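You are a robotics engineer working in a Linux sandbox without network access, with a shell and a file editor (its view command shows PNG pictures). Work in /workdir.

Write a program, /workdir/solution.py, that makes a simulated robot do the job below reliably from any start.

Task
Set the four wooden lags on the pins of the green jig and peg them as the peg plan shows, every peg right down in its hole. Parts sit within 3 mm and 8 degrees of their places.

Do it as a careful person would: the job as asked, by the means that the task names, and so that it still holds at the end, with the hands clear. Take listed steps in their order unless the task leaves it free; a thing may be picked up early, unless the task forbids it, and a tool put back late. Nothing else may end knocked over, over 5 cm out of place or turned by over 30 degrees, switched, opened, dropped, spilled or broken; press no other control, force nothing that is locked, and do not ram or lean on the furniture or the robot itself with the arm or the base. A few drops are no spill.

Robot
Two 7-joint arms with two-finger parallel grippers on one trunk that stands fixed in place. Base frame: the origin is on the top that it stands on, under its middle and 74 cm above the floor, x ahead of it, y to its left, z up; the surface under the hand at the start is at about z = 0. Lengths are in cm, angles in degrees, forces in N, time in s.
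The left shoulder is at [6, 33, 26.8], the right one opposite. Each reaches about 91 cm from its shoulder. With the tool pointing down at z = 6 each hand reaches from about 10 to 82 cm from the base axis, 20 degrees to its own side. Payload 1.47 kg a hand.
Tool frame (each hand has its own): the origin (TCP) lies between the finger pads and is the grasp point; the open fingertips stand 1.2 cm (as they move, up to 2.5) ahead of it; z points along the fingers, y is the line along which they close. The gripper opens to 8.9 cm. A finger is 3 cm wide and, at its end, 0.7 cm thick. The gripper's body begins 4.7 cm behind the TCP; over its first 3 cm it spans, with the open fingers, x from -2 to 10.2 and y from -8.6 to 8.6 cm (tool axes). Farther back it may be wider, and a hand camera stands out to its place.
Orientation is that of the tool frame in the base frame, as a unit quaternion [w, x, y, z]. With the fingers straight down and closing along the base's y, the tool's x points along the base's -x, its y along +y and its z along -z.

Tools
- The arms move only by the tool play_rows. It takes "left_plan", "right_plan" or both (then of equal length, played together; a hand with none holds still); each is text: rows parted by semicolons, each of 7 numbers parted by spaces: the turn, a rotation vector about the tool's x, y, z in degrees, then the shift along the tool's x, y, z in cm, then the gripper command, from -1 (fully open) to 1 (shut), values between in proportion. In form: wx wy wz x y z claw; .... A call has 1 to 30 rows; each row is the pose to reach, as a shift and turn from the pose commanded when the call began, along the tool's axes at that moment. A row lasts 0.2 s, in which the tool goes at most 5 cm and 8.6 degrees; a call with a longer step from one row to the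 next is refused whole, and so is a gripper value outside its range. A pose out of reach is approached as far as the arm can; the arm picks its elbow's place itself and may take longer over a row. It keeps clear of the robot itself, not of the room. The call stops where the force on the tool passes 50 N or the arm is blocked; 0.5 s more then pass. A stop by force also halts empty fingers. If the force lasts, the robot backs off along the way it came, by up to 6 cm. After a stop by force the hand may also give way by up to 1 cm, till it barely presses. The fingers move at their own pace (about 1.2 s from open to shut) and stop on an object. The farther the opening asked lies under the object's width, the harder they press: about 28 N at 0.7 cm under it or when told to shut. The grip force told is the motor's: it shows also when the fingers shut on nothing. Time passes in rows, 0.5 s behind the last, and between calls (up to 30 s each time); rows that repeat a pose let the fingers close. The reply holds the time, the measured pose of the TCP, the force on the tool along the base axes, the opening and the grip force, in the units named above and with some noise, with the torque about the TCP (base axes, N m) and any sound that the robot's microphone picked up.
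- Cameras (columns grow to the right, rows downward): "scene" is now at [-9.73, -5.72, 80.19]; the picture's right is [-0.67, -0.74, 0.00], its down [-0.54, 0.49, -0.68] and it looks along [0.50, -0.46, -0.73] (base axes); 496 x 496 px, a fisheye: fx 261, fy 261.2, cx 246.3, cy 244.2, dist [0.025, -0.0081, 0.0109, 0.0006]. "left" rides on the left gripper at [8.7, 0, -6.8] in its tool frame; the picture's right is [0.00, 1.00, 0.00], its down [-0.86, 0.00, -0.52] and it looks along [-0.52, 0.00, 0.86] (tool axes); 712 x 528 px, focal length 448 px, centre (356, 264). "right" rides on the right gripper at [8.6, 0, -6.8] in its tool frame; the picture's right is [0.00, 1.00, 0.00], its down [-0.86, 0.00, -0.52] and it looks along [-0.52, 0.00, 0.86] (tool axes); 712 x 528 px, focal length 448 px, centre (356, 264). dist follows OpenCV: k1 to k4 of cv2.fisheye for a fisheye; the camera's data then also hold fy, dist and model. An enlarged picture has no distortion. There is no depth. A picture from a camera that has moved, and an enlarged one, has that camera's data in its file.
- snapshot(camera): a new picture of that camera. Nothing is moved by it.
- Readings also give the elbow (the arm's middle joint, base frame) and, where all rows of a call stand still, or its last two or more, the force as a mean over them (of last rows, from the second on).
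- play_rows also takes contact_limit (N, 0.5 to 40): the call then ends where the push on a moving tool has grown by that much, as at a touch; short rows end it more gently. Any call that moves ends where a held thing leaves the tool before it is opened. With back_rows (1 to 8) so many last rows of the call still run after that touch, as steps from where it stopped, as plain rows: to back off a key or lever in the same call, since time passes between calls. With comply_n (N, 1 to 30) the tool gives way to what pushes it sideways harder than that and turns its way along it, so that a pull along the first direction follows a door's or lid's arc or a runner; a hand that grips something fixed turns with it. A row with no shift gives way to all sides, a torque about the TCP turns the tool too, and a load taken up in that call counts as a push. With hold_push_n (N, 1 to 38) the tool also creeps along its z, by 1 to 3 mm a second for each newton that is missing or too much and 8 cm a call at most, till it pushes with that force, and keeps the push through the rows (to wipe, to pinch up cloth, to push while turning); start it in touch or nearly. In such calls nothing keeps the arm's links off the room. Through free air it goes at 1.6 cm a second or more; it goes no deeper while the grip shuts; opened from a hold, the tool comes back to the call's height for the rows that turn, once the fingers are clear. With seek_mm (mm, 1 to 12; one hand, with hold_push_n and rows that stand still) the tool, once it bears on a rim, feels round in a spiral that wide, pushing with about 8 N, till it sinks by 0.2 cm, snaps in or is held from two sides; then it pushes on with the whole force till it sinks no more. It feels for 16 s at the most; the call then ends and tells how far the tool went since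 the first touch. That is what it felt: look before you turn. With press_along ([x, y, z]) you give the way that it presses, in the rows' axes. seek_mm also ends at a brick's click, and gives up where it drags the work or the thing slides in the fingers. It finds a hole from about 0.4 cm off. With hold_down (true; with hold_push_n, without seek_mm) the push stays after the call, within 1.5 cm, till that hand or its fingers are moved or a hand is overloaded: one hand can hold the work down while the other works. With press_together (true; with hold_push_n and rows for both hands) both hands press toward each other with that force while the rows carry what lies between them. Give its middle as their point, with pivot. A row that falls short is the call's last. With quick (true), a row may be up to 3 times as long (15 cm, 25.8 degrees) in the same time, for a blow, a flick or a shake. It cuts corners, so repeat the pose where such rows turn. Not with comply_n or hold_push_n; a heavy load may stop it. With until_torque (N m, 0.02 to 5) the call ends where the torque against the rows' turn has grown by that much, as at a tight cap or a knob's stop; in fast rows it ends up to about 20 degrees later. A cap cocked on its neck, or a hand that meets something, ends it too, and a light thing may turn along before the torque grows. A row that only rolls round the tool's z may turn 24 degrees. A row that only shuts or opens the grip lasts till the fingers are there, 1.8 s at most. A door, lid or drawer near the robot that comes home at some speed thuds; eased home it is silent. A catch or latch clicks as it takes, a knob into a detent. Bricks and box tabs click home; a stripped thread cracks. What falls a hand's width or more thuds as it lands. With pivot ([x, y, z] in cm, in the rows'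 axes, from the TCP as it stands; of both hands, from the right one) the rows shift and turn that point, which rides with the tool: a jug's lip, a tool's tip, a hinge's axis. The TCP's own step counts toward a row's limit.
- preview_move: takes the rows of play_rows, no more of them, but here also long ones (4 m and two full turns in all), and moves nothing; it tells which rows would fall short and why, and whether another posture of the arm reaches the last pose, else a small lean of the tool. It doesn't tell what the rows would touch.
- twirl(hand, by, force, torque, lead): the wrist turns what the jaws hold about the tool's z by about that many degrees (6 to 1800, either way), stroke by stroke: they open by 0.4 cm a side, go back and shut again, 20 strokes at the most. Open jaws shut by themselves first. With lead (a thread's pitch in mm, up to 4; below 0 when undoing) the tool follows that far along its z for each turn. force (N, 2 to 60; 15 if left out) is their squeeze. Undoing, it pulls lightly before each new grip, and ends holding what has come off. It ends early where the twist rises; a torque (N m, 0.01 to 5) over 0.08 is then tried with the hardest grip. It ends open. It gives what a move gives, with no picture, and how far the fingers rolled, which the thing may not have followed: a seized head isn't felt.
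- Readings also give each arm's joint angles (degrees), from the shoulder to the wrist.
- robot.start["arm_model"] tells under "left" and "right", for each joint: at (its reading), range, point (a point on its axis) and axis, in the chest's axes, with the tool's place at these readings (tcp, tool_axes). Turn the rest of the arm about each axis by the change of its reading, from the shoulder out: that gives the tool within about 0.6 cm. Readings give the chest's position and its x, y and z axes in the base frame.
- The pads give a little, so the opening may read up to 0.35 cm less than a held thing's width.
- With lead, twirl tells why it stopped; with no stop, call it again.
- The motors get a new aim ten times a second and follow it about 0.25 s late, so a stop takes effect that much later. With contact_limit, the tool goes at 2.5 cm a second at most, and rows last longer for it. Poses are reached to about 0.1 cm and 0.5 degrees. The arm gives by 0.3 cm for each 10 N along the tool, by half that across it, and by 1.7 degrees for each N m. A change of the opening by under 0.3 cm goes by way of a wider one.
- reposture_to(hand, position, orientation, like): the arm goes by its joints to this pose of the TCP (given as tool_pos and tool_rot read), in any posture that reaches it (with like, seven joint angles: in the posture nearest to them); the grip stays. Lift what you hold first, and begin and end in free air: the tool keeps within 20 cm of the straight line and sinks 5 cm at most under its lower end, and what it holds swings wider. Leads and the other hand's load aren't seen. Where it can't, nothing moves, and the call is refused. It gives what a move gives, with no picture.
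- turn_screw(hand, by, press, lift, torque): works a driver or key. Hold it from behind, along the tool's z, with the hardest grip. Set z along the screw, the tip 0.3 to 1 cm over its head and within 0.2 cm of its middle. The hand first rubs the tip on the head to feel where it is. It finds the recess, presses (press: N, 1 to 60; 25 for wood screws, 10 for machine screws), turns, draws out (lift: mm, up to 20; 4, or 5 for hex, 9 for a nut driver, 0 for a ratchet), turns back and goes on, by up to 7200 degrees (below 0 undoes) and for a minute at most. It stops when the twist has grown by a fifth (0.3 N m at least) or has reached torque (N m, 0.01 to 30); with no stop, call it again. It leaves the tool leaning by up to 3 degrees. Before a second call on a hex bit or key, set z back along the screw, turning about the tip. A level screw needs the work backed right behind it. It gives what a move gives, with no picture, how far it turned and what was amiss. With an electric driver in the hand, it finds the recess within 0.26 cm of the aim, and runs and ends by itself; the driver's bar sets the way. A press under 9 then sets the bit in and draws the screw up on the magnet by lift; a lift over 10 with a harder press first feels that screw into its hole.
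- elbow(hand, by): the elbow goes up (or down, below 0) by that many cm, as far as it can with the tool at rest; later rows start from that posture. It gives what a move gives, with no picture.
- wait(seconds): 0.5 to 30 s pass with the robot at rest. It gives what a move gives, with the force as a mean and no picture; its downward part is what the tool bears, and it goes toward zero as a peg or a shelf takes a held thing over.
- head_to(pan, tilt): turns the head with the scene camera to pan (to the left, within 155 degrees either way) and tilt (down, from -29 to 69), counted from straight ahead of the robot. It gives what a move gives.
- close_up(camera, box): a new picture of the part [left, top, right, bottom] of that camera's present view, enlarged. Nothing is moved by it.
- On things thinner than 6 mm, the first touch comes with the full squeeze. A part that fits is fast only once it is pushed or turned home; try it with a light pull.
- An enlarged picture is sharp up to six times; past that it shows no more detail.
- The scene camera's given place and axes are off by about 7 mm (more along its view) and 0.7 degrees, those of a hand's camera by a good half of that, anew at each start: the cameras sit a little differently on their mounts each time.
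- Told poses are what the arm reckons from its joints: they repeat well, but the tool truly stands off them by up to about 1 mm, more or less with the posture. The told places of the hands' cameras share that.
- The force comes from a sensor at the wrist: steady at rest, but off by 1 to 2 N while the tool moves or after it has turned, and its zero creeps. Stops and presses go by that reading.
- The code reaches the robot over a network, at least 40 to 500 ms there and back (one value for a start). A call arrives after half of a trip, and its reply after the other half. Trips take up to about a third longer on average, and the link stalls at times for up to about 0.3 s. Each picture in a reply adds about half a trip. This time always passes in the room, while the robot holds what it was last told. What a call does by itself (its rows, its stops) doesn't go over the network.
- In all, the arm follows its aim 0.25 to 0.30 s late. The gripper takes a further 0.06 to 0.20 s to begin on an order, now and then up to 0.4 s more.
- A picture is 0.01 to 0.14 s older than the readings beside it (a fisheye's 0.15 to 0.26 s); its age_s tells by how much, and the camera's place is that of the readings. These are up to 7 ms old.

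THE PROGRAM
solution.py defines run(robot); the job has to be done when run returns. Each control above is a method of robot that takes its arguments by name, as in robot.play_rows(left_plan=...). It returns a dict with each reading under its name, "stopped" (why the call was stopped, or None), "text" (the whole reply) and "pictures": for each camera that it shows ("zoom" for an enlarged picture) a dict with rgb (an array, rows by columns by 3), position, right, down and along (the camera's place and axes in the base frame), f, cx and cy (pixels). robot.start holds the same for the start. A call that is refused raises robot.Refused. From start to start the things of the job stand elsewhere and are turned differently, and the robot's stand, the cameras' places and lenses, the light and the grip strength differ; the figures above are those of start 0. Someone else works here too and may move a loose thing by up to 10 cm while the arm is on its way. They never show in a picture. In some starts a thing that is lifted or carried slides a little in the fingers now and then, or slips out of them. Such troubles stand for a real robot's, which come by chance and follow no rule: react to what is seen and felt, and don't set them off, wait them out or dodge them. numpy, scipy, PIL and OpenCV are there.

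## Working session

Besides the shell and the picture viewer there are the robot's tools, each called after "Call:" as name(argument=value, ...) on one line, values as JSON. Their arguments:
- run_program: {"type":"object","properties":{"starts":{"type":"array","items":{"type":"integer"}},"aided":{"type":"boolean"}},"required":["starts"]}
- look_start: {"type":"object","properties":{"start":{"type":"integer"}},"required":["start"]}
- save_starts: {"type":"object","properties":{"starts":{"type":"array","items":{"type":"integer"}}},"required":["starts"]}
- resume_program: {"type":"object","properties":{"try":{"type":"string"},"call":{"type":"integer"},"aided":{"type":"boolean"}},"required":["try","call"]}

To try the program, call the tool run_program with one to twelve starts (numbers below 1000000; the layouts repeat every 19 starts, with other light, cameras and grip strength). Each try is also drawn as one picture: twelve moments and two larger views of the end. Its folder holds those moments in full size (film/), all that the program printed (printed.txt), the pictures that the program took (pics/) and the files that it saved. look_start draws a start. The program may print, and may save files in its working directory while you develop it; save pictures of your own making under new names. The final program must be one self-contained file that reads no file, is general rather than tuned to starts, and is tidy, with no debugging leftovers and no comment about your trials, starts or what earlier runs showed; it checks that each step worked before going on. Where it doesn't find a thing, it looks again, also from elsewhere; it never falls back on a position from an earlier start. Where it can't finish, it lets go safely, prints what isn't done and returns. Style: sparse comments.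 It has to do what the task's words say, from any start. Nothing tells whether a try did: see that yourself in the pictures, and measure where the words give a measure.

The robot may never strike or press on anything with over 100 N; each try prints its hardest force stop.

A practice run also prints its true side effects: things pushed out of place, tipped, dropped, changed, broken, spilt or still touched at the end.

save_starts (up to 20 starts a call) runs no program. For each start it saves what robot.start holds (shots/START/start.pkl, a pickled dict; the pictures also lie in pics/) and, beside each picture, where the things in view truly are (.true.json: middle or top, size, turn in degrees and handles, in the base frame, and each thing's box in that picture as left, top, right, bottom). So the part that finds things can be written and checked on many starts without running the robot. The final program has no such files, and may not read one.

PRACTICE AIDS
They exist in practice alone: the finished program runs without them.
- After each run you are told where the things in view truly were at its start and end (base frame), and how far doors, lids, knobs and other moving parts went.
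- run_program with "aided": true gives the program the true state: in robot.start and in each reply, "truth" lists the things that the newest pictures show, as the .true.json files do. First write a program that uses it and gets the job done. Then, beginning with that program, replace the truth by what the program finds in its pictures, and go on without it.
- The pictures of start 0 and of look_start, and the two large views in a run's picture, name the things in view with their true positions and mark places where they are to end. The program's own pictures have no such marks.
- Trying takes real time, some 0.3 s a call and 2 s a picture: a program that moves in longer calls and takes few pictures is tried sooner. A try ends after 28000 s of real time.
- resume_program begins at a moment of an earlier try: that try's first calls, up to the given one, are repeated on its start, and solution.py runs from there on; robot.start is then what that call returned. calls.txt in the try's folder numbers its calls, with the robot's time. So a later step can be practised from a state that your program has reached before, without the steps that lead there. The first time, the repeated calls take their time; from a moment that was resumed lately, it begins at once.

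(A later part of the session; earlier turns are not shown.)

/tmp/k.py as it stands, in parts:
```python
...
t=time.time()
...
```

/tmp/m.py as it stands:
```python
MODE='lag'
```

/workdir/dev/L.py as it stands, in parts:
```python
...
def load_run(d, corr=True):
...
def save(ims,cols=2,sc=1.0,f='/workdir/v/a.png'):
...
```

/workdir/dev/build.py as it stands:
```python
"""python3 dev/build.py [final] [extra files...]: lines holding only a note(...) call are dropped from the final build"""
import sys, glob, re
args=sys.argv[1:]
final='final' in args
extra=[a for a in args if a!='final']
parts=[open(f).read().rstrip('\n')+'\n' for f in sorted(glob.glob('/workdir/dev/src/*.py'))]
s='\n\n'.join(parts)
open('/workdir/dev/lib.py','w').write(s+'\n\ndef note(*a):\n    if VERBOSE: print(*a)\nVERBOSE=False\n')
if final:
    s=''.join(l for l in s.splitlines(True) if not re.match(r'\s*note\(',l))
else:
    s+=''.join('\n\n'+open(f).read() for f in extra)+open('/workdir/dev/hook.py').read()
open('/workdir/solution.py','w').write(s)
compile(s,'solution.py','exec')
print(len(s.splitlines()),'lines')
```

Call:
run_program(starts=[12,13,14,16], aided=true)

```text
start 12: the program ran to its end; ended at 168 s after 91 calls; force stops 0; side effects: none; picture: runs/013_start12/film.png
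truly, at the start (base frame, cm): dobby lag middle [10.0, -13.8, 0.7], turned -108.0 degrees; black peg middle [13.0, -60.5, 2.2], turned -90.0 degrees; black peg middle [13.0, -64.5, 2.2], turned -90.0 degrees; black peg middle [13.0, -68.5, 2.2], turned -90.0 degrees; red peg middle [29.0, -64.5, 2.2], turned -90.0 degrees; dobby lag middle [18.9, -18.0, 0.7], turned -92.0 degrees; black peg middle [17.0, -60.5, 2.2], turned -90.0 degrees; black peg middle [17.0, -64.5, 2.2], turned -90.0 degrees; black peg middle [17.0, -68.5, 2.2], turned -90.0 degrees; dobby lag middle [24.0, -16.5, 0.7], turned -90.0 degrees; black peg middle [21.0, -60.5, 2.2], turned -90.0 degrees; black peg middle [21.0, -64.5, 2.2], turned -90.0 degrees; black peg middle [21.0, -68.5, 2.2], turned -90.0 degrees; dobby lag middle [29.8, -11.9, 0.7], turned -91.0 degrees; black peg middle [25.0, -60.5, 2.2], turned -90.0 degrees; black peg middle [25.0, -64.5, 2.2], turned -90.0 degrees
truly, at the end (base frame, cm): dobby lag middle [24.4, -37.4, 4.8], turned 140.0 degrees; black peg middle [13.0, -60.5, 2.2], turned -90.0 degrees; dobby lag middle [28.6, -37.5, 3.6], turned -144.0 degrees; black peg middle [17.0, -60.5, 2.2], turned -90.0 degrees; black peg middle [17.0, -64.5, 2.2], turned -90.0 degrees; dobby lag middle [26.3, -38.2, 2.2], turned -99.0 degrees; black peg middle [21.0, -60.5, 2.2], turned -90.0 degrees; dobby lag middle [16.7, -43.0, 2.3], turned -90.0 degrees; peg plan middle [48.7, -41.5, 13.3], turned -82.0 degrees
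truly, parts that move: mailer right front ear turns from 90 (shut) to 0 (open) degrees: -0 at the start, -0 to -0 on the way, -0 at the end; mailer right side turns from 90 (shut) to 0 (open) degrees: 0 at the start, 0 to 0 on the way, 0 at the end; mailer inner wall turns from 90 (shut) to 0 (open) degrees: 0 at the start, 0 to 0 on the way, 0 at the end; mailer wall top turns from 90 (shut) to 0 (open) degrees: -0 at the start, -0 to -0 on the way, -0 at the end; mailer front wall turns from 90 (shut) to 0 (open) degrees: -0 at the start, -0 to -0 on the way, -0 at the end

start 13: the program ran to its end; ended at 167 s after 96 calls; force stops 0; side effects: none; picture: runs/013_start13/film.png
truly, at the start (base frame, cm): dobby lag middle [11.9, -7.8, 0.7], turned -101.0 degrees; black peg middle [13.0, -50.5, 2.2], turned -90.0 degrees; black peg middle [13.0, -54.5, 2.2], turned -90.0 degrees; black peg middle [13.0, -58.5, 2.2], turned -90.0 degrees; red peg middle [29.0, -54.5, 2.2], turned -90.0 degrees; dobby lag middle [18.8, -7.6, 0.7], turned -89.0 degrees; black peg middle [17.0, -50.5, 2.2], turned -90.0 degrees; black peg middle [17.0, -54.5, 2.2], turned -90.0 degrees; black peg middle [17.0, -58.5, 2.2], turned -90.0 degrees; dobby lag middle [24.0, -5.2, 0.7], turned -91.0 degrees; black peg middle [21.0, -50.5, 2.2], turned -90.0 degrees; black peg middle [21.0, -54.5, 2.2], turned -90.0 degrees; black peg middle [21.0, -58.5, 2.2], turned -90.0 degrees; dobby lag middle [39.5, -5.7, 0.7], turned -124.0 degrees; black peg middle [25.0, -50.5, 2.2], turned -90.0 degrees; black peg middle [25.0, -54.5, 2.2], turned -90.0 degrees
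truly, at the end (base frame, cm): dobby lag middle [29.0, -29.8, 3.5], turned 28.0 degrees; black peg middle [13.0, -50.5, 2.2], turned -90.0 degrees; dobby lag middle [25.3, -28.3, 2.8], turned -114.0 degrees; black peg middle [17.0, -50.5, 2.2], turned -90.0 degrees; black peg middle [17.0, -54.5, 2.2], turned -90.0 degrees; dobby lag middle [16.7, -33.0, 2.3], turned -90.0 degrees; black peg middle [21.0, -50.5, 2.2], turned -90.0 degrees; dobby lag middle [22.5, -20.2, 3.5], turned 165.0 degrees; peg plan middle [47.1, -41.8, 13.3], turned -100.0 degrees; large gear wheel middle [22.0, -68.5, 2.3], turned -90.0 degrees; crank handle middle [12.0, -69.1, 2.7], turned -90.0 degrees
truly, parts that move: mailer right front ear turns from 90 (shut) to 0 (open) degrees: -0 at the start, -0 to -0 on the way, -0 at the end; mailer right side turns from 90 (shut) to 0 (open) degrees: 0 at the start, 0 to 0 on the way, 0 at the end

start 14: the program ran to its end; ended at 156 s after 96 calls; force stops 0; side effects: none; picture: runs/013_start14/film.png
truly, at the start (base frame, cm): dobby lag middle [11.2, -3.0, 0.7], turned 76.0 degrees; black peg middle [13.0, -50.5, 2.2], turned -90.0 degrees; black peg middle [13.0, -54.5, 2.2], turned -90.0 degrees; black peg middle [2.8, -57.6, 1.7], turned -83.0 degrees; red peg middle [29.0, -54.5, 2.2], turned -90.0 degrees; dobby lag middle [18.0, -6.5, 0.7], turned -90.0 degrees; black peg middle [17.0, -50.5, 2.2], turned -90.0 degrees; black peg middle [17.0, -54.5, 2.2], turned -90.0 degrees; black peg middle [17.0, -58.5, 2.2], turned -90.0 degrees; dobby lag middle [23.7, 0.3, 0.7], turned 94.0 degrees; black peg middle [21.0, -50.5, 2.2], turned -90.0 degrees; black peg middle [21.0, -54.5, 2.2], turned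 -90.0 degrees; black peg middle [21.0, -58.5, 2.2], turned -90.0 degrees; dobby lag middle [32.6, -2.6, 0.7], turned -110.0 degrees; black peg middle [25.0, -50.5, 2.2], turned -90.0 degrees; black peg middle [25.0, -54.5, 2.2], turned -90.0 degrees
truly, at the end (base frame, cm): dobby lag middle [30.4, -30.0, 2.8], turned 76.0 degrees; black peg middle [13.0, -50.5, 2.2], turned -90.0 degrees; dobby lag middle [29.1, -16.3, 1.5], turned -47.0 degrees; black peg middle [17.0, -50.5, 2.2], turned -90.0 degrees; black peg middle [17.0, -54.5, 2.2], turned -90.0 degrees; dobby lag middle [16.7, -33.0, 2.3], turned 90.0 degrees; black peg middle [21.0, -50.5, 2.2], turned -90.0 degrees; dobby lag middle [32.8, -2.3, 0.7], turned -110.0 degrees; black peg middle [25.0, -50.5, 2.2], turned -90.0 degrees; peg plan middle [44.8, -40.5, 13.3], turned -95.0 degrees; large gear wheel middle [22.0, -68.5, 2.3], turned -90.0 degrees; crank handle middle [12.0, -69.1, 2.7], turned -90.0 degrees
truly, parts that move: mailer right front ear turns from 90 (shut) to 0 (open) degrees: -0 at the start, -0 to -0 on the way, -0 at the end; mailer right side turns from 90 (shut) to 0 (open) degrees: 0 at the start, 0 to 0 on the way, 0 at the end; mailer right back ear turns from 90 (shut) to 0 (open) degrees: 0 at the start, 0 to 0 on the way, 0 at the end; mailer inner wall turns from 90 (shut) to 0 (open) degrees: 0 at the start, 0 to 0 on the way, 0 at the end

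start 16: the program ran to its end; ended at 154 s after 90 calls; force stops 0; side effects: none; picture: runs/013_start16/film.png
truly, at the start (base frame, cm): dobby lag middle [9.8, -16.9, 0.7], turned -89.0 degrees; black peg middle [13.0, -60.5, 2.2], turned -90.0 degrees; black peg middle [13.0, -64.5, 2.2], turned -90.0 degrees; black peg middle [13.0, -68.5, 2.2], turned -90.0 degrees; red peg middle [29.0, -64.5, 2.2], turned -90.0 degrees; dobby lag middle [15.8, -16.7, 0.7], turned -82.0 degrees; black peg middle [17.0, -60.5, 2.2], turned -90.0 degrees; black peg middle [17.0, -64.5, 2.2], turned -90.0 degrees; black peg middle [17.0, -68.5, 2.2], turned -90.0 degrees; dobby lag middle [24.3, -16.9, 0.7], turned -98.0 degrees; black peg middle [21.0, -60.5, 2.2], turned -90.0 degrees; black peg middle [21.0, -64.5, 2.2], turned -90.0 degrees; black peg middle [21.0, -68.5, 2.2], turned -90.0 degrees; dobby lag middle [31.2, -18.0, 0.7], turned -96.0 degrees; black peg middle [25.0, -60.5, 2.2], turned -90.0 degrees; black peg middle [25.0, -64.5, 2.2], turned -90.0 degrees
truly, at the end (base frame, cm): dobby lag middle [9.8, -16.9, 0.7], turned -89.0 degrees; black peg middle [13.0, -60.5, 2.2], turned -90.0 degrees; dobby lag middle [25.5, -32.1, 3.9], turned -130.0 degrees; black peg middle [17.0, -60.5, 2.2], turned -90.0 degrees; dobby lag middle [23.3, -35.0, 2.3], turned -143.0 degrees; black peg middle [21.0, -60.5, 2.2], turned -90.0 degrees; dobby lag middle [25.1, -27.9, 2.3], turned 43.0 degrees; peg plan middle [46.4, -45.3, 13.3], turned -93.0 degrees
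truly, parts that move: mailer right front ear turns from 90 (shut) to 0 (open) degrees: -0 at the start, -0 to -0 on the way, -0 at the end
```

```bash
cd /workdir && echo "MODE='peg'" > /tmp/m.py; python3 dev/build.py /tmp/m.py dev/p_drop.py; for s in 12 13 14 16; do grep -E "lagview|SETB|noview|Trace" runs/013_start$s/notes.txt | awk '{print $3,$4,$5,$6,$7,$8}' | tr '\n' ';' | cut -c1-700; echo; done
cat > /tmp/x.py <<'E'
import sys,glob,re; sys.path.insert(0,'dev')
from L import *
ims=[]
for s in (12,13,14,16):
    R=load_run(f'013_start{s}')
    ks=[int(re.search(r'p(\d+)\]',l)[1]) for l in open(f'runs/013_start{s}/notes.txt') if 'lagview [0, 4, 1] 42' in l]
    ims+=[R.P[ks[0]].rgb,R.P[ks[-1]].rgb,R.P[R.n].rgb]
    for k in (ks[0],ks[-1]): print(s,k,[(t['centre'],t['yaw'],t['tilt'],t['foot_top_z']) for t in R.P[k].truth if 'lag' in t['name'] and t['centre'][2]>0.8])
save(ims,3,0.75)
E
python3 /tmp/x.py
```

```text
1275 lines
p12] lagview [0, 4, 1] 42;p13] lagview [0, 20, 0] 42;p14] lagview [0, 4, 1] 36;p15] lagview [0, 4, 1] 36;p15] noview [0, 4, 1] no;p16] lagview [0, 4, 1] 36;p18] lagview [0, 4, 1] 42;p19] lagview [0, 20, 0] 42;p20] lagview [0, 4, 1] 36;p21] lagview [0, 4, 1] 36;p21] noview [0, 4, 1] no;p22] lagview [0, 4, 1] 36;p24] lagview [0, 4, 1] 42;p25] lagview [0, 20, 0] 42;p26] lagview [0, 4, 1] 36;p27] lagview [0, 4, 1] 36;p27] noview [0, 4, 1] no;p28] lagview [0, 4, 1] 36;

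p12] lagview [0, 4, 1] 42;p13] lagview [0, 20, 0] 42;p14] lagview [0, 4, 1] 36;p15] lagview [0, 4, 1] 36;p15] noview [0, 4, 1] no;p16] lagview [0, 4, 1] 36;p18] lagview [0, 4, 1] 42;p19] lagview [0, 20, 0] 42;p20] lagview [0, 4, 1] 36;p21] lagview [0, 4, 1] 36;p21] noview [0, 4, 1] no;p22] lagview [0, 4, 1] 36;p24] lagview [0, 4, 1] 42;p25] lagview [0, 20, 0] 42;p26] lagview [0, 4, 1] 36;p27] lagview [0, 4, 1] 36;p27] noview [0, 4, 1] no;p28] lagview [0, 4, 1] 36;

p12] lagview [0, 4, 1] 42;p13] lagview [0, 20, 0] 42;p14] lagview [0, 4, 1] 36;p15] lagview [0, 4, 1] 36;p15] noview [0, 4, 1] no;p16] lagview [0, 4, 1] 36;p18] lagview [0, 4, 1] 42;p19] lagview [0, 20, 0] 42;p20] lagview [0, 4, 1] 36;p21] lagview [0, 4, 1] 36;p21] noview [0, 4, 1] no;p22] lagview [0, 4, 1] 36;p22] SETBACK no lag can be;p28] lagview [0, 4, 1] 42;p29] lagview [0, 20, 0] 42;p30] lagview [0, 4, 1] 36;p31] lagview [0, 4, 1] 36;p31] noview [0, 4, 1] no;p32] lagview [0, 4, 1] 36;

p8] SETBACK the fingers did not;p13] lagview [0, 4, 1] 42;p14] lagview [0, 20, 0] 42;p15] lagview [0, 4, 1] 36;p16] lagview [0, 4, 1] 36;p16] noview [0, 4, 1] no;p17] lagview [0, 4, 1] 36;p19] lagview [0, 4, 1] 42;p20] lagview [0, 20, 0] 42;p21] lagview [0, 4, 1] 36;p22] lagview [0, 4, 1] 36;p22] noview [0, 4, 1] no;p23] lagview [0, 4, 1] 36;p25] lagview [0, 4, 1] 42;p26] lagview [0, 20, 0] 42;p27] lagview [0, 4, 1] 36;p28] lagview [0, 4, 1] 36;p28] noview [0, 4, 1] no;p29] lagview [0, 4, 1] 36;

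12 12 [([26.4, -38.2, 2.2], -100.0, 2, [1.2, 3.2]), ([16.7, -43.0, 2.3], -90.0, 0, [1.6, 3.0])]
12 24 [([24.4, -37.4, 4.8], 140.0, 7, [2.8, 6.9]), ([28.6, -37.5, 3.6], -144.0, 2, [2.7, 4.5]), ([26.3, -38.2, 2.2], -99.0, 2, [1.2, 3.2]), ([16.7, -43.0, 2.3], -90.0, 0, [1.6, 3.0])]
13 12 [([25.3, -28.3, 2.8], -114.0, 91, [1.2, 4.4]), ([16.7, -33.0, 2.3], -90.0, 0, [1.6, 3.0])]
13 24 [([29.0, -29.8, 3.5], 28.0, 23, [0.0, 7.0]), ([25.3, -28.3, 2.8], -114.0, 91, [1.2, 4.4]), ([16.7, -33.0, 2.3], -90.0, 0, [1.6, 3.0]), ([22.5, -20.2, 3.5], 165.0, 16, [0.0, 7.1])]
14 12 [([29.1, -16.3, 1.5], -47.0, 175, [0.0, 3.0]), ([16.7, -33.0, 2.3], 90.0, 0, [1.6, 3.0])]
14 28 [([30.4, -30.0, 2.8], 76.0, 8, [1.2, 4.4]), ([29.1, -16.3, 1.5], -47.0, 175, [0.0, 3.0]), ([16.7, -33.0, 2.3], 90.0, 0, [1.6, 3.0])]
16 13 [([25.2, -28.0, 2.4], 42.0, 72, [0.0, 4.8])]
16 25 [([25.5, -32.1, 3.9], -130.0, 21, [1.9, 5.9]), ([23.3, -35.0, 2.3], -143.0, 0, [1.6, 3.0]), ([25.1, -27.9, 2.3], 43.0, 95, [0.0, 4.6])]
```

View /workdir/v/a.png

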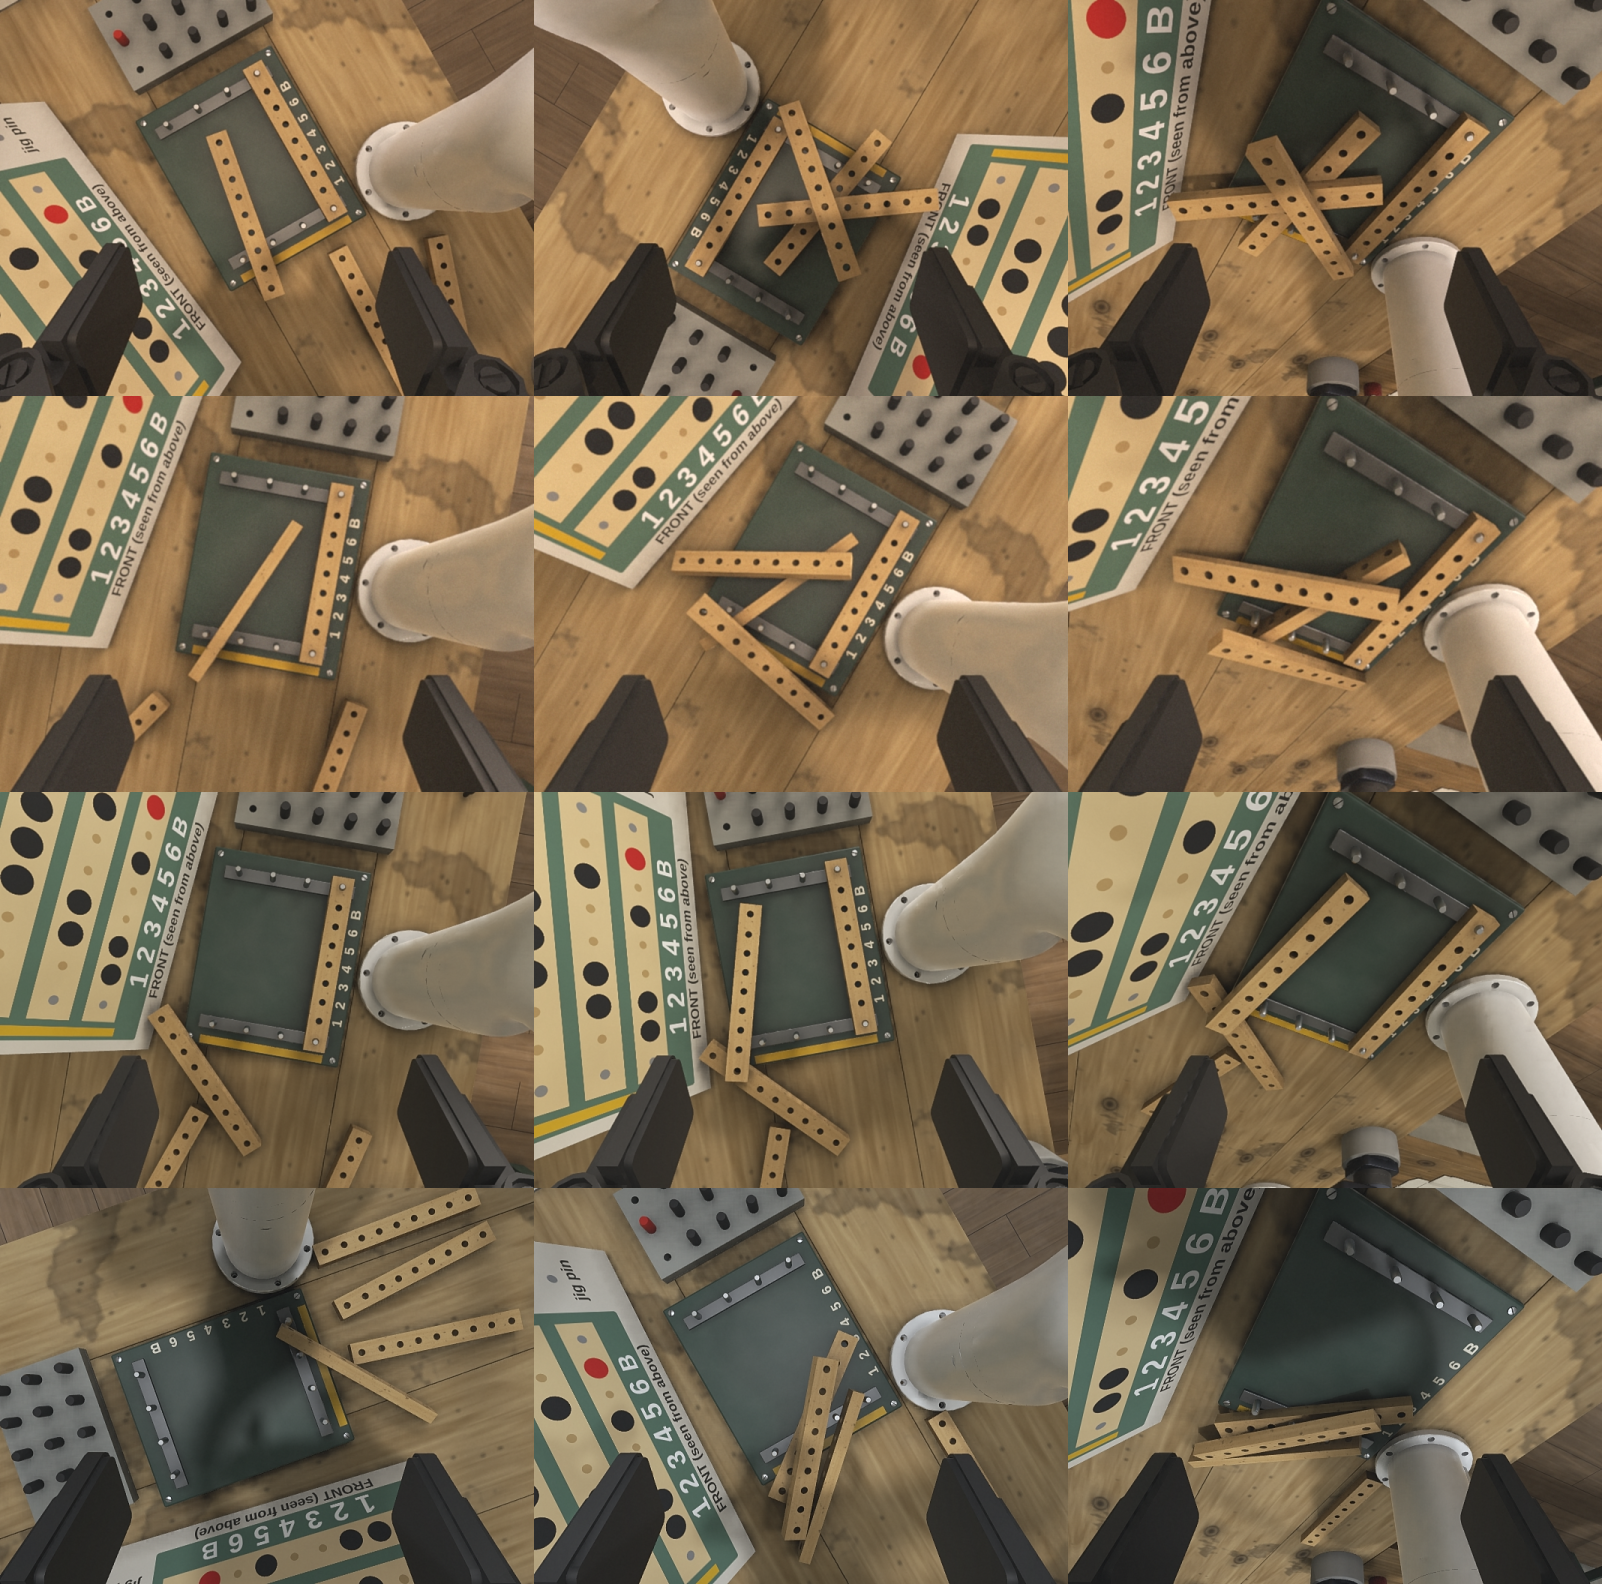

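Call:
run_program(starts=[12,13,15,17,18], aided=true)

```text
start 12: the program ran to its end; ended at 247 s after 114 calls; force stops 0; side effects: none; picture: runs/014_start12/film.png
truly, at the start (base frame, cm): dobby lag middle [10.0, -13.8, 0.7], turned -108.0 degrees; black peg middle [13.0, -60.5, 2.2], turned -90.0 degrees; black peg middle [13.0, -64.5, 2.2], turned -90.0 degrees; black peg middle [13.0, -68.5, 2.2], turned -90.0 degrees; red peg middle [29.0, -64.5, 2.2], turned -90.0 degrees; dobby lag middle [18.9, -18.0, 0.7], turned -92.0 degrees; black peg middle [17.0, -60.5, 2.2], turned -90.0 degrees; black peg middle [17.0, -64.5, 2.2], turned -90.0 degrees; black peg middle [17.0, -68.5, 2.2], turned -90.0 degrees; dobby lag middle [24.0, -16.5, 0.7], turned -90.0 degrees; black peg middle [21.0, -60.5, 2.2], turned -90.0 degrees; black peg middle [21.0, -64.5, 2.2], turned -90.0 degrees; black peg middle [21.0, -68.5, 2.2], turned -90.0 degrees; dobby lag middle [29.8, -11.9, 0.7], turned -91.0 degrees; black peg middle [25.0, -60.5, 2.2], turned -90.0 degrees; black peg middle [25.0, -64.5, 2.2], turned -90.0 degrees
truly, at the end (base frame, cm): dobby lag middle [25.1, -43.0, 2.3], turned 90.0 degrees; dobby lag middle [29.3, -43.0, 2.3], turned 90.0 degrees; dobby lag middle [20.9, -43.0, 2.3], turned 90.0 degrees; black peg middle [21.0, -40.7, 3.4], turned -70.0 degrees; dobby lag middle [16.7, -43.0, 2.3], turned -90.0 degrees; peg plan middle [48.9, -41.7, 13.3], turned -83.0 degrees; large gear wheel middle [22.0, -78.5, 2.3], turned -90.0 degrees; crank handle middle [12.0, -79.1, 2.7], turned -90.0 degrees
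truly, parts that move: mailer right front ear turns from 90 (shut) to 0 (open) degrees: -0 at the start, -0 to -0 on the way, -0 at the end; mailer right side turns from 90 (shut) to 0 (open) degrees: 0 at the start, 0 to 0 on the way, 0 at the end; mailer inner wall turns from 90 (shut) to 0 (open) degrees: 0 at the start, 0 to 0 on the way, 0 at the end; mailer wall top turns from 90 (shut) to 0 (open) degrees: -0 at the start, -0 to -0 on the way, -0 at the end; mailer front wall turns from 90 (shut) to 0 (open) degrees: -0 at the start, -0 to -0 on the way, -0 at the end
Traceback (most recent call last):
  File "solution.py", line 1267, in run
    _run(r)
    ~~~~^^^
  File "solution.py", line 1200, in run
    for hole in ((1, 2), (2, 3)): safely(job.set_peg, hole)
                                  ~~~~~~^^^^^^^^^^^^^^^^^^^
  File "solution.py", line 1184, in safely
    f(*a)
    ~^^^^
  File "solution.py", line 1070, in set_peg
    peg, hold, up, down = self.plan_peg(hole)
                          ~~~~~~~~~~~~~^^^^^^
  File "solution.py", line 1055, in plan_peg
    pegs = [peg for peg in self.pegs if peg.colour == self.plan[hole]]
                                                      ~~~~~~~~~^^^^^^
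KeyError: (2, 3)

start 13: the program ran to its end; ended at 326 s after 196 calls; force stops 0; side effects: none; picture: runs/014_start13/film.png
truly, at the start (base frame, cm): dobby lag middle [11.9, -7.8, 0.7], turned -101.0 degrees; black peg middle [13.0, -50.5, 2.2], turned -90.0 degrees; black peg middle [13.0, -54.5, 2.2], turned -90.0 degrees; black peg middle [13.0, -58.5, 2.2], turned -90.0 degrees; red peg middle [29.0, -54.5, 2.2], turned -90.0 degrees; dobby lag middle [18.8, -7.6, 0.7], turned -89.0 degrees; black peg middle [17.0, -50.5, 2.2], turned -90.0 degrees; black peg middle [17.0, -54.5, 2.2], turned -90.0 degrees; black peg middle [17.0, -58.5, 2.2], turned -90.0 degrees; dobby lag middle [24.0, -5.2, 0.7], turned -91.0 degrees; black peg middle [21.0, -50.5, 2.2], turned -90.0 degrees; black peg middle [21.0, -54.5, 2.2], turned -90.0 degrees; black peg middle [21.0, -58.5, 2.2], turned -90.0 degrees; dobby lag middle [39.5, -5.7, 0.7], turned -124.0 degrees; black peg middle [25.0, -50.5, 2.2], turned -90.0 degrees; black peg middle [25.0, -54.5, 2.2], turned -90.0 degrees
truly, at the end (base frame, cm): dobby lag middle [25.1, -33.0, 2.3], turned 90.0 degrees; dobby lag middle [20.9, -33.0, 2.3], turned -90.0 degrees; dobby lag middle [16.7, -33.0, 2.3], turned -90.0 degrees; black peg middle [25.2, -33.0, 3.4], turned -70.0 degrees; black peg middle [28.5, -39.4, 4.7], turned 144.0 degrees; dobby lag middle [29.3, -33.0, 2.3], turned -90.0 degrees; black peg middle [20.9, -30.7, 3.4], turned -71.0 degrees; black peg middle [23.3, -32.8, 3.5], turned -69.0 degrees; peg plan middle [47.1, -41.8, 13.3], turned -100.0 degrees
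truly, parts that move: mailer right front ear turns from 90 (shut) to 0 (open) degrees: -0 at the start, -0 to -0 on the way, -0 at the end; mailer right side turns from 90 (shut) to 0 (open) degrees: 0 at the start, 0 to 0 on the way, 0 at the end

start 15: the program ran to its end; ended at 321 s after 195 calls; force stops 0; side effects: none; picture: runs/014_start15/film.png
truly, at the start (base frame, cm): dobby lag middle [9.1, -15.0, 0.7], turned -111.0 degrees; black peg middle [13.0, -60.5, 2.2], turned -90.0 degrees; black peg middle [13.0, -64.5, 2.2], turned -90.0 degrees; black peg middle [13.0, -68.5, 2.2], turned -90.0 degrees; red peg middle [29.0, -64.5, 2.2], turned -90.0 degrees; dobby lag middle [19.2, -16.0, 0.7], turned -92.0 degrees; black peg middle [17.0, -60.5, 2.2], turned -90.0 degrees; black peg middle [17.0, -64.5, 2.2], turned -90.0 degrees; black peg middle [17.0, -68.5, 2.2], turned -90.0 degrees; dobby lag middle [24.8, -17.5, 0.7], turned -89.0 degrees; black peg middle [22.8, -57.2, 1.7], turned 94.0 degrees; black peg middle [21.0, -64.5, 2.2], turned -90.0 degrees; black peg middle [21.0, -68.5, 2.2], turned -90.0 degrees; dobby lag middle [30.8, -18.3, 0.7], turned -88.0 degrees; black peg middle [25.0, -60.5, 2.2], turned -90.0 degrees; black peg middle [25.0, -64.5, 2.2], turned -90.0 degrees
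truly, at the end (base frame, cm): dobby lag middle [16.7, -43.0, 2.3], turned 90.0 degrees; black peg middle [22.9, -37.5, 1.9], turned -1.0 degrees; dobby lag middle [25.1, -43.0, 2.3], turned 90.0 degrees; black peg middle [25.2, -42.9, 3.4], turned -60.0 degrees; black peg middle [27.3, -40.0, 1.9], turned -172.0 degrees; dobby lag middle [20.9, -43.0, 2.3], turned 90.0 degrees; black peg middle [22.8, -57.2, 1.7], turned 94.0 degrees; black peg middle [15.4, -56.4, 1.2], turned 171.0 degrees; dobby lag middle [29.3, -43.0, 2.3], turned -90.0 degrees; black peg middle [20.9, -40.7, 3.4], turned -70.0 degrees; black peg middle [26.0, -45.6, 4.7], turned -169.0 degrees; peg plan middle [47.8, -37.5, 13.3], turned -78.0 degrees
truly, parts that move: mailer right front ear turns from 90 (shut) to 0 (open) degrees: -0 at the start, -0 to -0 on the way, -0 at the end; mailer right side turns from 90 (shut) to 0 (open) degrees: 0 at the start, 0 to 0 on the way, 0 at the end; mailer inner wall turns from 90 (shut) to 0 (open) degrees: 0 at the start, 0 to 0 on the way, 0 at the end; mailer wall top turns from 90 (shut) to 0 (open) degrees: -0 at the start, -0 to -0 on the way, -0 at the end; mailer front wall turns from 90 (shut) to 0 (open) degrees: -0 at the start, -0 to -0 on the way, -0 at the end

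start 17: the program ran to its end; ended at 279 s after 175 calls; force stops 0; side effects: none; picture: runs/014_start17/film.png
truly, at the start (base frame, cm): dobby lag middle [7.6, -15.0, 0.7], turned -82.0 degrees; black peg middle [13.0, -50.5, 2.2], turned -90.0 degrees; black peg middle [13.0, -54.5, 2.2], turned -90.0 degrees; black peg middle [2.8, -58.3, 1.7], turned -152.0 degrees; red peg middle [29.0, -54.5, 2.2], turned -90.0 degrees; dobby lag middle [17.8, -7.7, 0.7], turned -88.0 degrees; black peg middle [17.0, -50.5, 2.2], turned -90.0 degrees; black peg middle [17.0, -54.5, 2.2], turned -90.0 degrees; black peg middle [17.0, -58.5, 2.2], turned -90.0 degrees; dobby lag middle [24.7, -4.4, 0.7], turned 91.0 degrees; black peg middle [21.0, -50.5, 2.2], turned -90.0 degrees; black peg middle [21.0, -54.5, 2.2], turned -90.0 degrees; black peg middle [21.0, -58.5, 2.2], turned -90.0 degrees; dobby lag middle [29.6, -7.1, 0.7], turned -88.0 degrees; black peg middle [25.0, -50.5, 2.2], turned -90.0 degrees; black peg middle [25.0, -54.5, 2.2], turned -90.0 degrees
truly, at the end (base frame, cm): dobby lag middle [29.3, -33.0, 2.3], turned -90.0 degrees; black peg middle [27.1, -33.5, 1.9], turned 0.0 degrees; dobby lag middle [25.1, -33.0, 2.3], turned -90.0 degrees; dobby lag middle [20.9, -33.0, 2.3], turned 90.0 degrees; black peg middle [25.1, -33.0, 3.4], turned -70.0 degrees; black peg middle [25.2, -43.3, 4.7], turned -140.0 degrees; dobby lag middle [16.7, -33.0, 2.3], turned -90.0 degrees; black peg middle [20.9, -30.8, 3.4], turned -60.0 degrees; black peg middle [18.7, -38.0, 1.9], turned -7.0 degrees; peg plan middle [50.4, -36.9, 13.3], turned -84.0 degrees
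truly, parts that move: mailer right front ear turns from 90 (shut) to 0 (open) degrees: -0 at the start, -0 to -0 on the way, -0 at the end

start 18: the program ran to its end; ended at 184 s after 115 calls; force stops 0; side effects: none; picture: runs/014_start18/film.png
truly, at the start (base frame, cm): dobby lag middle [10.3, -6.3, 0.7], turned -85.0 degrees; black peg middle [13.0, -50.5, 2.2], turned -90.0 degrees; black peg middle [13.0, -54.5, 2.2], turned -90.0 degrees; black peg middle [13.0, -58.5, 2.2], turned -90.0 degrees; dobby lag middle [18.8, -4.3, 0.7], turned -88.0 degrees; black peg middle [17.0, -50.5, 2.2], turned -90.0 degrees; black peg middle [17.0, -54.5, 2.2], turned -90.0 degrees; black peg middle [17.0, -58.5, 2.2], turned -90.0 degrees; dobby lag middle [25.1, -3.9, 0.7], turned -90.0 degrees; black peg middle [21.0, -50.5, 2.2], turned -90.0 degrees; black peg middle [21.0, -54.5, 2.2], turned -90.0 degrees; black peg middle [21.0, -58.5, 2.2], turned -90.0 degrees; dobby lag middle [31.6, -2.3, 0.7], turned -92.0 degrees; black peg middle [25.0, -50.5, 2.2], turned -90.0 degrees; black peg middle [25.0, -54.5, 2.2], turned -90.0 degrees; black peg middle [25.0, -58.5, 2.2], turned -90.0 degrees
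truly, at the end (base frame, cm): dobby lag middle [10.3, -6.3, 0.7], turned -85.0 degrees; black peg middle [13.0, -50.5, 2.2], turned -90.0 degrees; black peg middle [13.0, -54.5, 2.2], turned -90.0 degrees; black peg middle [13.0, -58.5, 2.2], turned -90.0 degrees; red peg middle [29.0, -54.5, 2.2], turned -90.0 degrees; dobby lag middle [18.8, -4.3, 0.7], turned -88.0 degrees; black peg middle [17.0, -50.5, 2.2], turned -90.0 degrees; black peg middle [17.0, -54.5, 2.2], turned -90.0 degrees; black peg middle [17.0, -58.5, 2.2], turned -90.0 degrees; dobby lag middle [28.0, -15.2, 1.6], turned -93.0 degrees; black peg middle [21.0, -50.5, 2.2], turned -90.0 degrees; black peg middle [21.0, -54.5, 2.2], turned -90.0 degrees; black peg middle [21.0, -58.5, 2.2], turned -90.0 degrees; dobby lag middle [16.7, -33.0, 2.3], turned -90.0 degrees; black peg middle [25.0, -50.5, 2.2], turned -90.0 degrees; black peg middle [25.0, -54.5, 2.2], turned -90.0 degrees
Traceback (most recent call last):
  File "solution.py", line 1267, in run
    _run(r)
    ~~~~^^^
  File "solution.py", line 1200, in run
    for hole in ((1, 2), (2, 3)): safely(job.set_peg, hole)
                                  ~~~~~~^^^^^^^^^^^^^^^^^^^
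  File "solution.py", line 1184, in safely
    f(*a)
    ~^^^^
  File "solution.py", line 1070, in set_peg
    peg, hold, up, down = self.plan_peg(hole)
                          ~~~~~~~~~~~~~^^^^^^
  File "solution.py", line 1055, in plan_peg
    pegs = [peg for peg in self.pegs if peg.colour == self.plan[hole]]
                                                      ~~~~~~~~~^^^^^^
KeyError: (1, 2)
```

```bash
cd /workdir && for s in 12 18; do grep -vE "hover|jig \[|card|calib|^ |gripped 2" runs/014_start$s/notes.txt | cut -c1-135; echo; done; grep -h SETB runs/014_start1[357]/notes.txt
cat > /tmp/x.py <<'E'
import sys,glob,re; sys.path.insert(0,'dev')
from L import *
ims=[]
for s in (13,15,17):
    R=load_run(f'014_start{s}')
    ks=[int(re.search(r'p(\d+)\]',l)[1]) for l in open(f'runs/014_start{s}/notes.txt') if 'pegview' in l]
    ims+=[R.P[ks[0]].rgb,R.P[ks[1]].rgb,R.P[ks[-3]].rgb]
    T={tuple(t['centre']):(t['name'][0],t['yaw'],t['tilt']) for k in ks for t in R.P[k].truth if t['name'].endswith('peg') and t['centre'][2]!=2.2}
    print(s,ks,T)
save(ims,3,0.8)
E
python3 /tmp/x.py
```

```text
[36s c16 p7] LAG 0 [ 29.71 -11.93] 88.53 hold [-0.1  0.   1.7] 25.00 [  14.28  -19.91   23.22  166.24   62.54   30.7  -106.  ] [ -61.03
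[57s c26 p9] held 0.93 [ 0.1   0.   -0.11  0.   -0.21  0.16] jig 0.72 [-0.05  0.02  0.    0.    0.    0.03]
[61s c28 p9] down 1.51 [0.3, 0.6, -0.8]
[79s c29 p9] seek [ 0.04  0.25 -0.47] None
[82s c32 p10] seated 0.98 [-0.08  0.02 -0.07  0.36 -0.11  0.21]
[82s c32 p10] LAG 1 [ 23.95 -16.48] -89.96 hold [-0.1  0.   1.7] 25.00 [ 53.7  -11.84   0.66 155.84 -16.79  57.87 156.  ] [ -51.7   -31
[110s c43 p12] held 0.95 [-0.06 -0.   -0.1   0.   -0.25  0.07] jig 0.74 [-0.02  0.02  0.    0.    0.    0.05]
[115s c45 p12] down -0.08 [0.0, 0.4, 1.0]
[118s c48 p13] seated 0.98 [ 0.01  0.03 -0.03 -0.38 -0.17 -0.14]
[118s c48 p13] LAG 2 [ 10.02 -13.77] -108.06 hold [-0.1  0.   1.7] 25.00 [ 132.55  -31.06  -59.66  158.96  -23.81   66.82 -154.  ] [ -4
[138s c57 p15] held 0.95 [-0.01 -0.   -0.07  0.   -0.02  0.22] jig 0.70 [0.   0.04 0.   0.   0.   0.01]
[142s c59 p15] down 1.53 [-0.7, 0.3, -0.4]
[161s c60 p15] seek [-0.05  0.12 -0.43] None
[164s c62 p15] SETBACK a move fell short: None
[183s c78 p22] LAG 3 [ 18.92 -18.  ] -91.89 hold [-0.1  0.   1.7] 25.00 [ 56.4  -19.94   4.71 162.8  -11.21  59.96 160.  ] [ -37.84  -1
[208s c88 p24] held 0.97 [ 0.04  0.   -0.22  0.   -0.57  0.13] jig 0.52 [0.01 0.03 0.   0.   0.   0.03]
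[213s c90 p24] down -0.09 [0.3, 0.3, 0.4]
[216s c93 p25] seated 0.98 [ 0.03  0.02 -0.05 -0.29 -0.2  -0.03]
[216s c93 p25] SETBACK no lag can be brought to its row
[223s c99 p27] rack [ 21.01 -64.58] bbbbbbbbbbbbr
[223s c99 p27] PEG (1, 2) [ 21.   -60.53] 70.00 89.96 35.00 [ -54.78  -26.16   -0.17  163.64   20.07   73.33 -156.  ]
[234s c105 p28] gripped 1.28 28.60 [-0.2, 0.4, -0.1]
[239s c108 p29] held 1.00 [0.05 0.  ] lag 0.89 [-0.05 -0.01  0.15]
[244s c111 p29] down -0.01 [-0.4, 0.3, 0.4]
[246s c114 p30] check 0.72 [-0.03  0.05]
[246s c114 p30] Traceback (most recent call last):
KeyError: (2, 3)

[246s c114 p30] END cpu 9.05

[34s c16 p7] LAG 0 [31.53 -2.37] -92.36 hold [-7.46  0.    1.66] 42.00 [ 67.27  40.12  -4.07  87.39 -13.44  91.64 160.  ] [ 35.29 -25.7
[51s c25 p9] held 0.99 [-0.01  0.03 -0.09  0.   -0.16  0.14] jig 0.51 [-0.02  0.01  0.    0.    0.   -0.05]
[56s c27 p9] down -0.10 [0.3, -0.2, 0.1]
[59s c30 p10] seated 0.97 [ 0.04  0.01 -0.02  0.41  0.03 -0.08]
[59s c30 p10] LAG 1 [25.06 -4.01] -89.82 hold [-0.96  0.    1.66] 42.00 [ 84.01  23.23 -17.82 116.69  -9.7   80.   160.  ] [ 47.33 -30.
[74s c38 p11] SETBACK the part slipped out of the fingers
[87s c48 p15] LAG 2 [ 28.16 -15.2 ] -92.31 hold [-0.61  0.    1.71] 35.00 [ 38.3    3.78  15.28 140.63 -21.34  67.46 160.  ] [ 34.38 -3
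[92s c51 p16] SETBACK the lag has moved
[106s c61 p20] LAG 3 [ 28.15 -15.17] -92.33 hold [-0.1  0.   1.7] 25.00 [ 44.18  -4.75   5.32 148.57 -17.55  57.5  154.  ] [ 19.98 -29.
[111s c64 p21] SETBACK the lag has moved
[124s c74 p25] LAG 1 [ 28.14 -15.19] -92.33 hold [-0.96  0.    1.66] 42.00 [ 68.5    9.96 -12.63 135.26 -19.7   73.01 160.  ] [ 47.33 -
[129s c77 p26] SETBACK the lag has moved
[144s c87 p30] LAG 2 [ 28.24 -15.24] -92.29 hold [-0.61  0.    1.71] 35.00 [ 36.56   3.84  16.89 140.6  -21.54  67.47 160.  ] [ 34.38 -
[149s c90 p31] SETBACK the lag has moved
[162s c100 p35] LAG 3 [ 28.17 -15.22] -92.35 hold [-0.1  0.   1.7] 25.00 [ 44.65  -4.79   4.76 148.62 -17.63  57.49 154.  ] [ 19.98 -29
[168s c103 p36] SETBACK the lag has moved
[184s c115 p41] rack [ 21.01 -54.55] bbbbbbbbbbbbr
[184s c115 p41] Traceback (most recent call last):
KeyError: (1, 2)

[184s c115 p41] END cpu 13.46

[97s c52 p14] SETBACK the part slipped out of the fingers
[280s c166 p36] SETBACK the fingers met something on their way down
[139s c70 p17] SETBACK found no clear way
[178s c109 p27] SETBACK the fingers did not close on the part
13 [38, 39, 40, 41, 42, 43, 44, 45, 46] {(17.4, -52.8, 3.5): ('b', -85.0, 0), (25.4, -52.0, 3.5): ('r', 119.0, 0), (16.3, -55.7, 2.5): ('b', 84.0, 90), (25.2, -33.0, 3.4): ('b', -70.0, 0), (28.5, -39.4, 4.7): ('b', 144.0, 0), (20.9, -30.7, 3.4): ('b', -71.0, 0), (23.3, -32.8, 3.5): ('b', -69.0, 84)}
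15 [35, 36, 37, 38, 39, 40, 41, 42, 43] {(20.3, -67.4, 2.5): ('b', -55.0, 90), (22.9, -37.5, 1.9): ('b', -1.0, 90), (25.2, -42.9, 3.4): ('b', -60.0, 0), (27.3, -40.0, 1.9): ('b', -172.0, 90), (22.8, -57.2, 1.7): ('b', 94.0, 0), (15.4, -56.4, 1.2): ('b', 171.0, 115), (20.9, -40.7, 3.4): ('b', -70.0, 0), (26.0, -45.6, 4.7): ('b', -169.0, 0), (26.8, -64.5, 2.5): ('b', 162.0, 90)}
17 [33, 34, 35, 36, 37, 38, 39, 40, 41] {(27.1, -33.5, 1.9): ('b', 0.0, 90), (18.5, -50.5, 2.5): ('b', -115.0, 90), (32.1, -47.5, 0.7): ('b', -124.0, 90), (25.1, -33.0, 3.4): ('b', -70.0, 0), (25.2, -43.3, 4.7): ('b', -140.0, 0), (20.9, -30.8, 3.4): ('b', -60.0, 0), (18.7, -38.0, 1.9): ('b', -7.0, 90), (2.8, -58.3, 1.7): ('b', -152.0, 0)}
```

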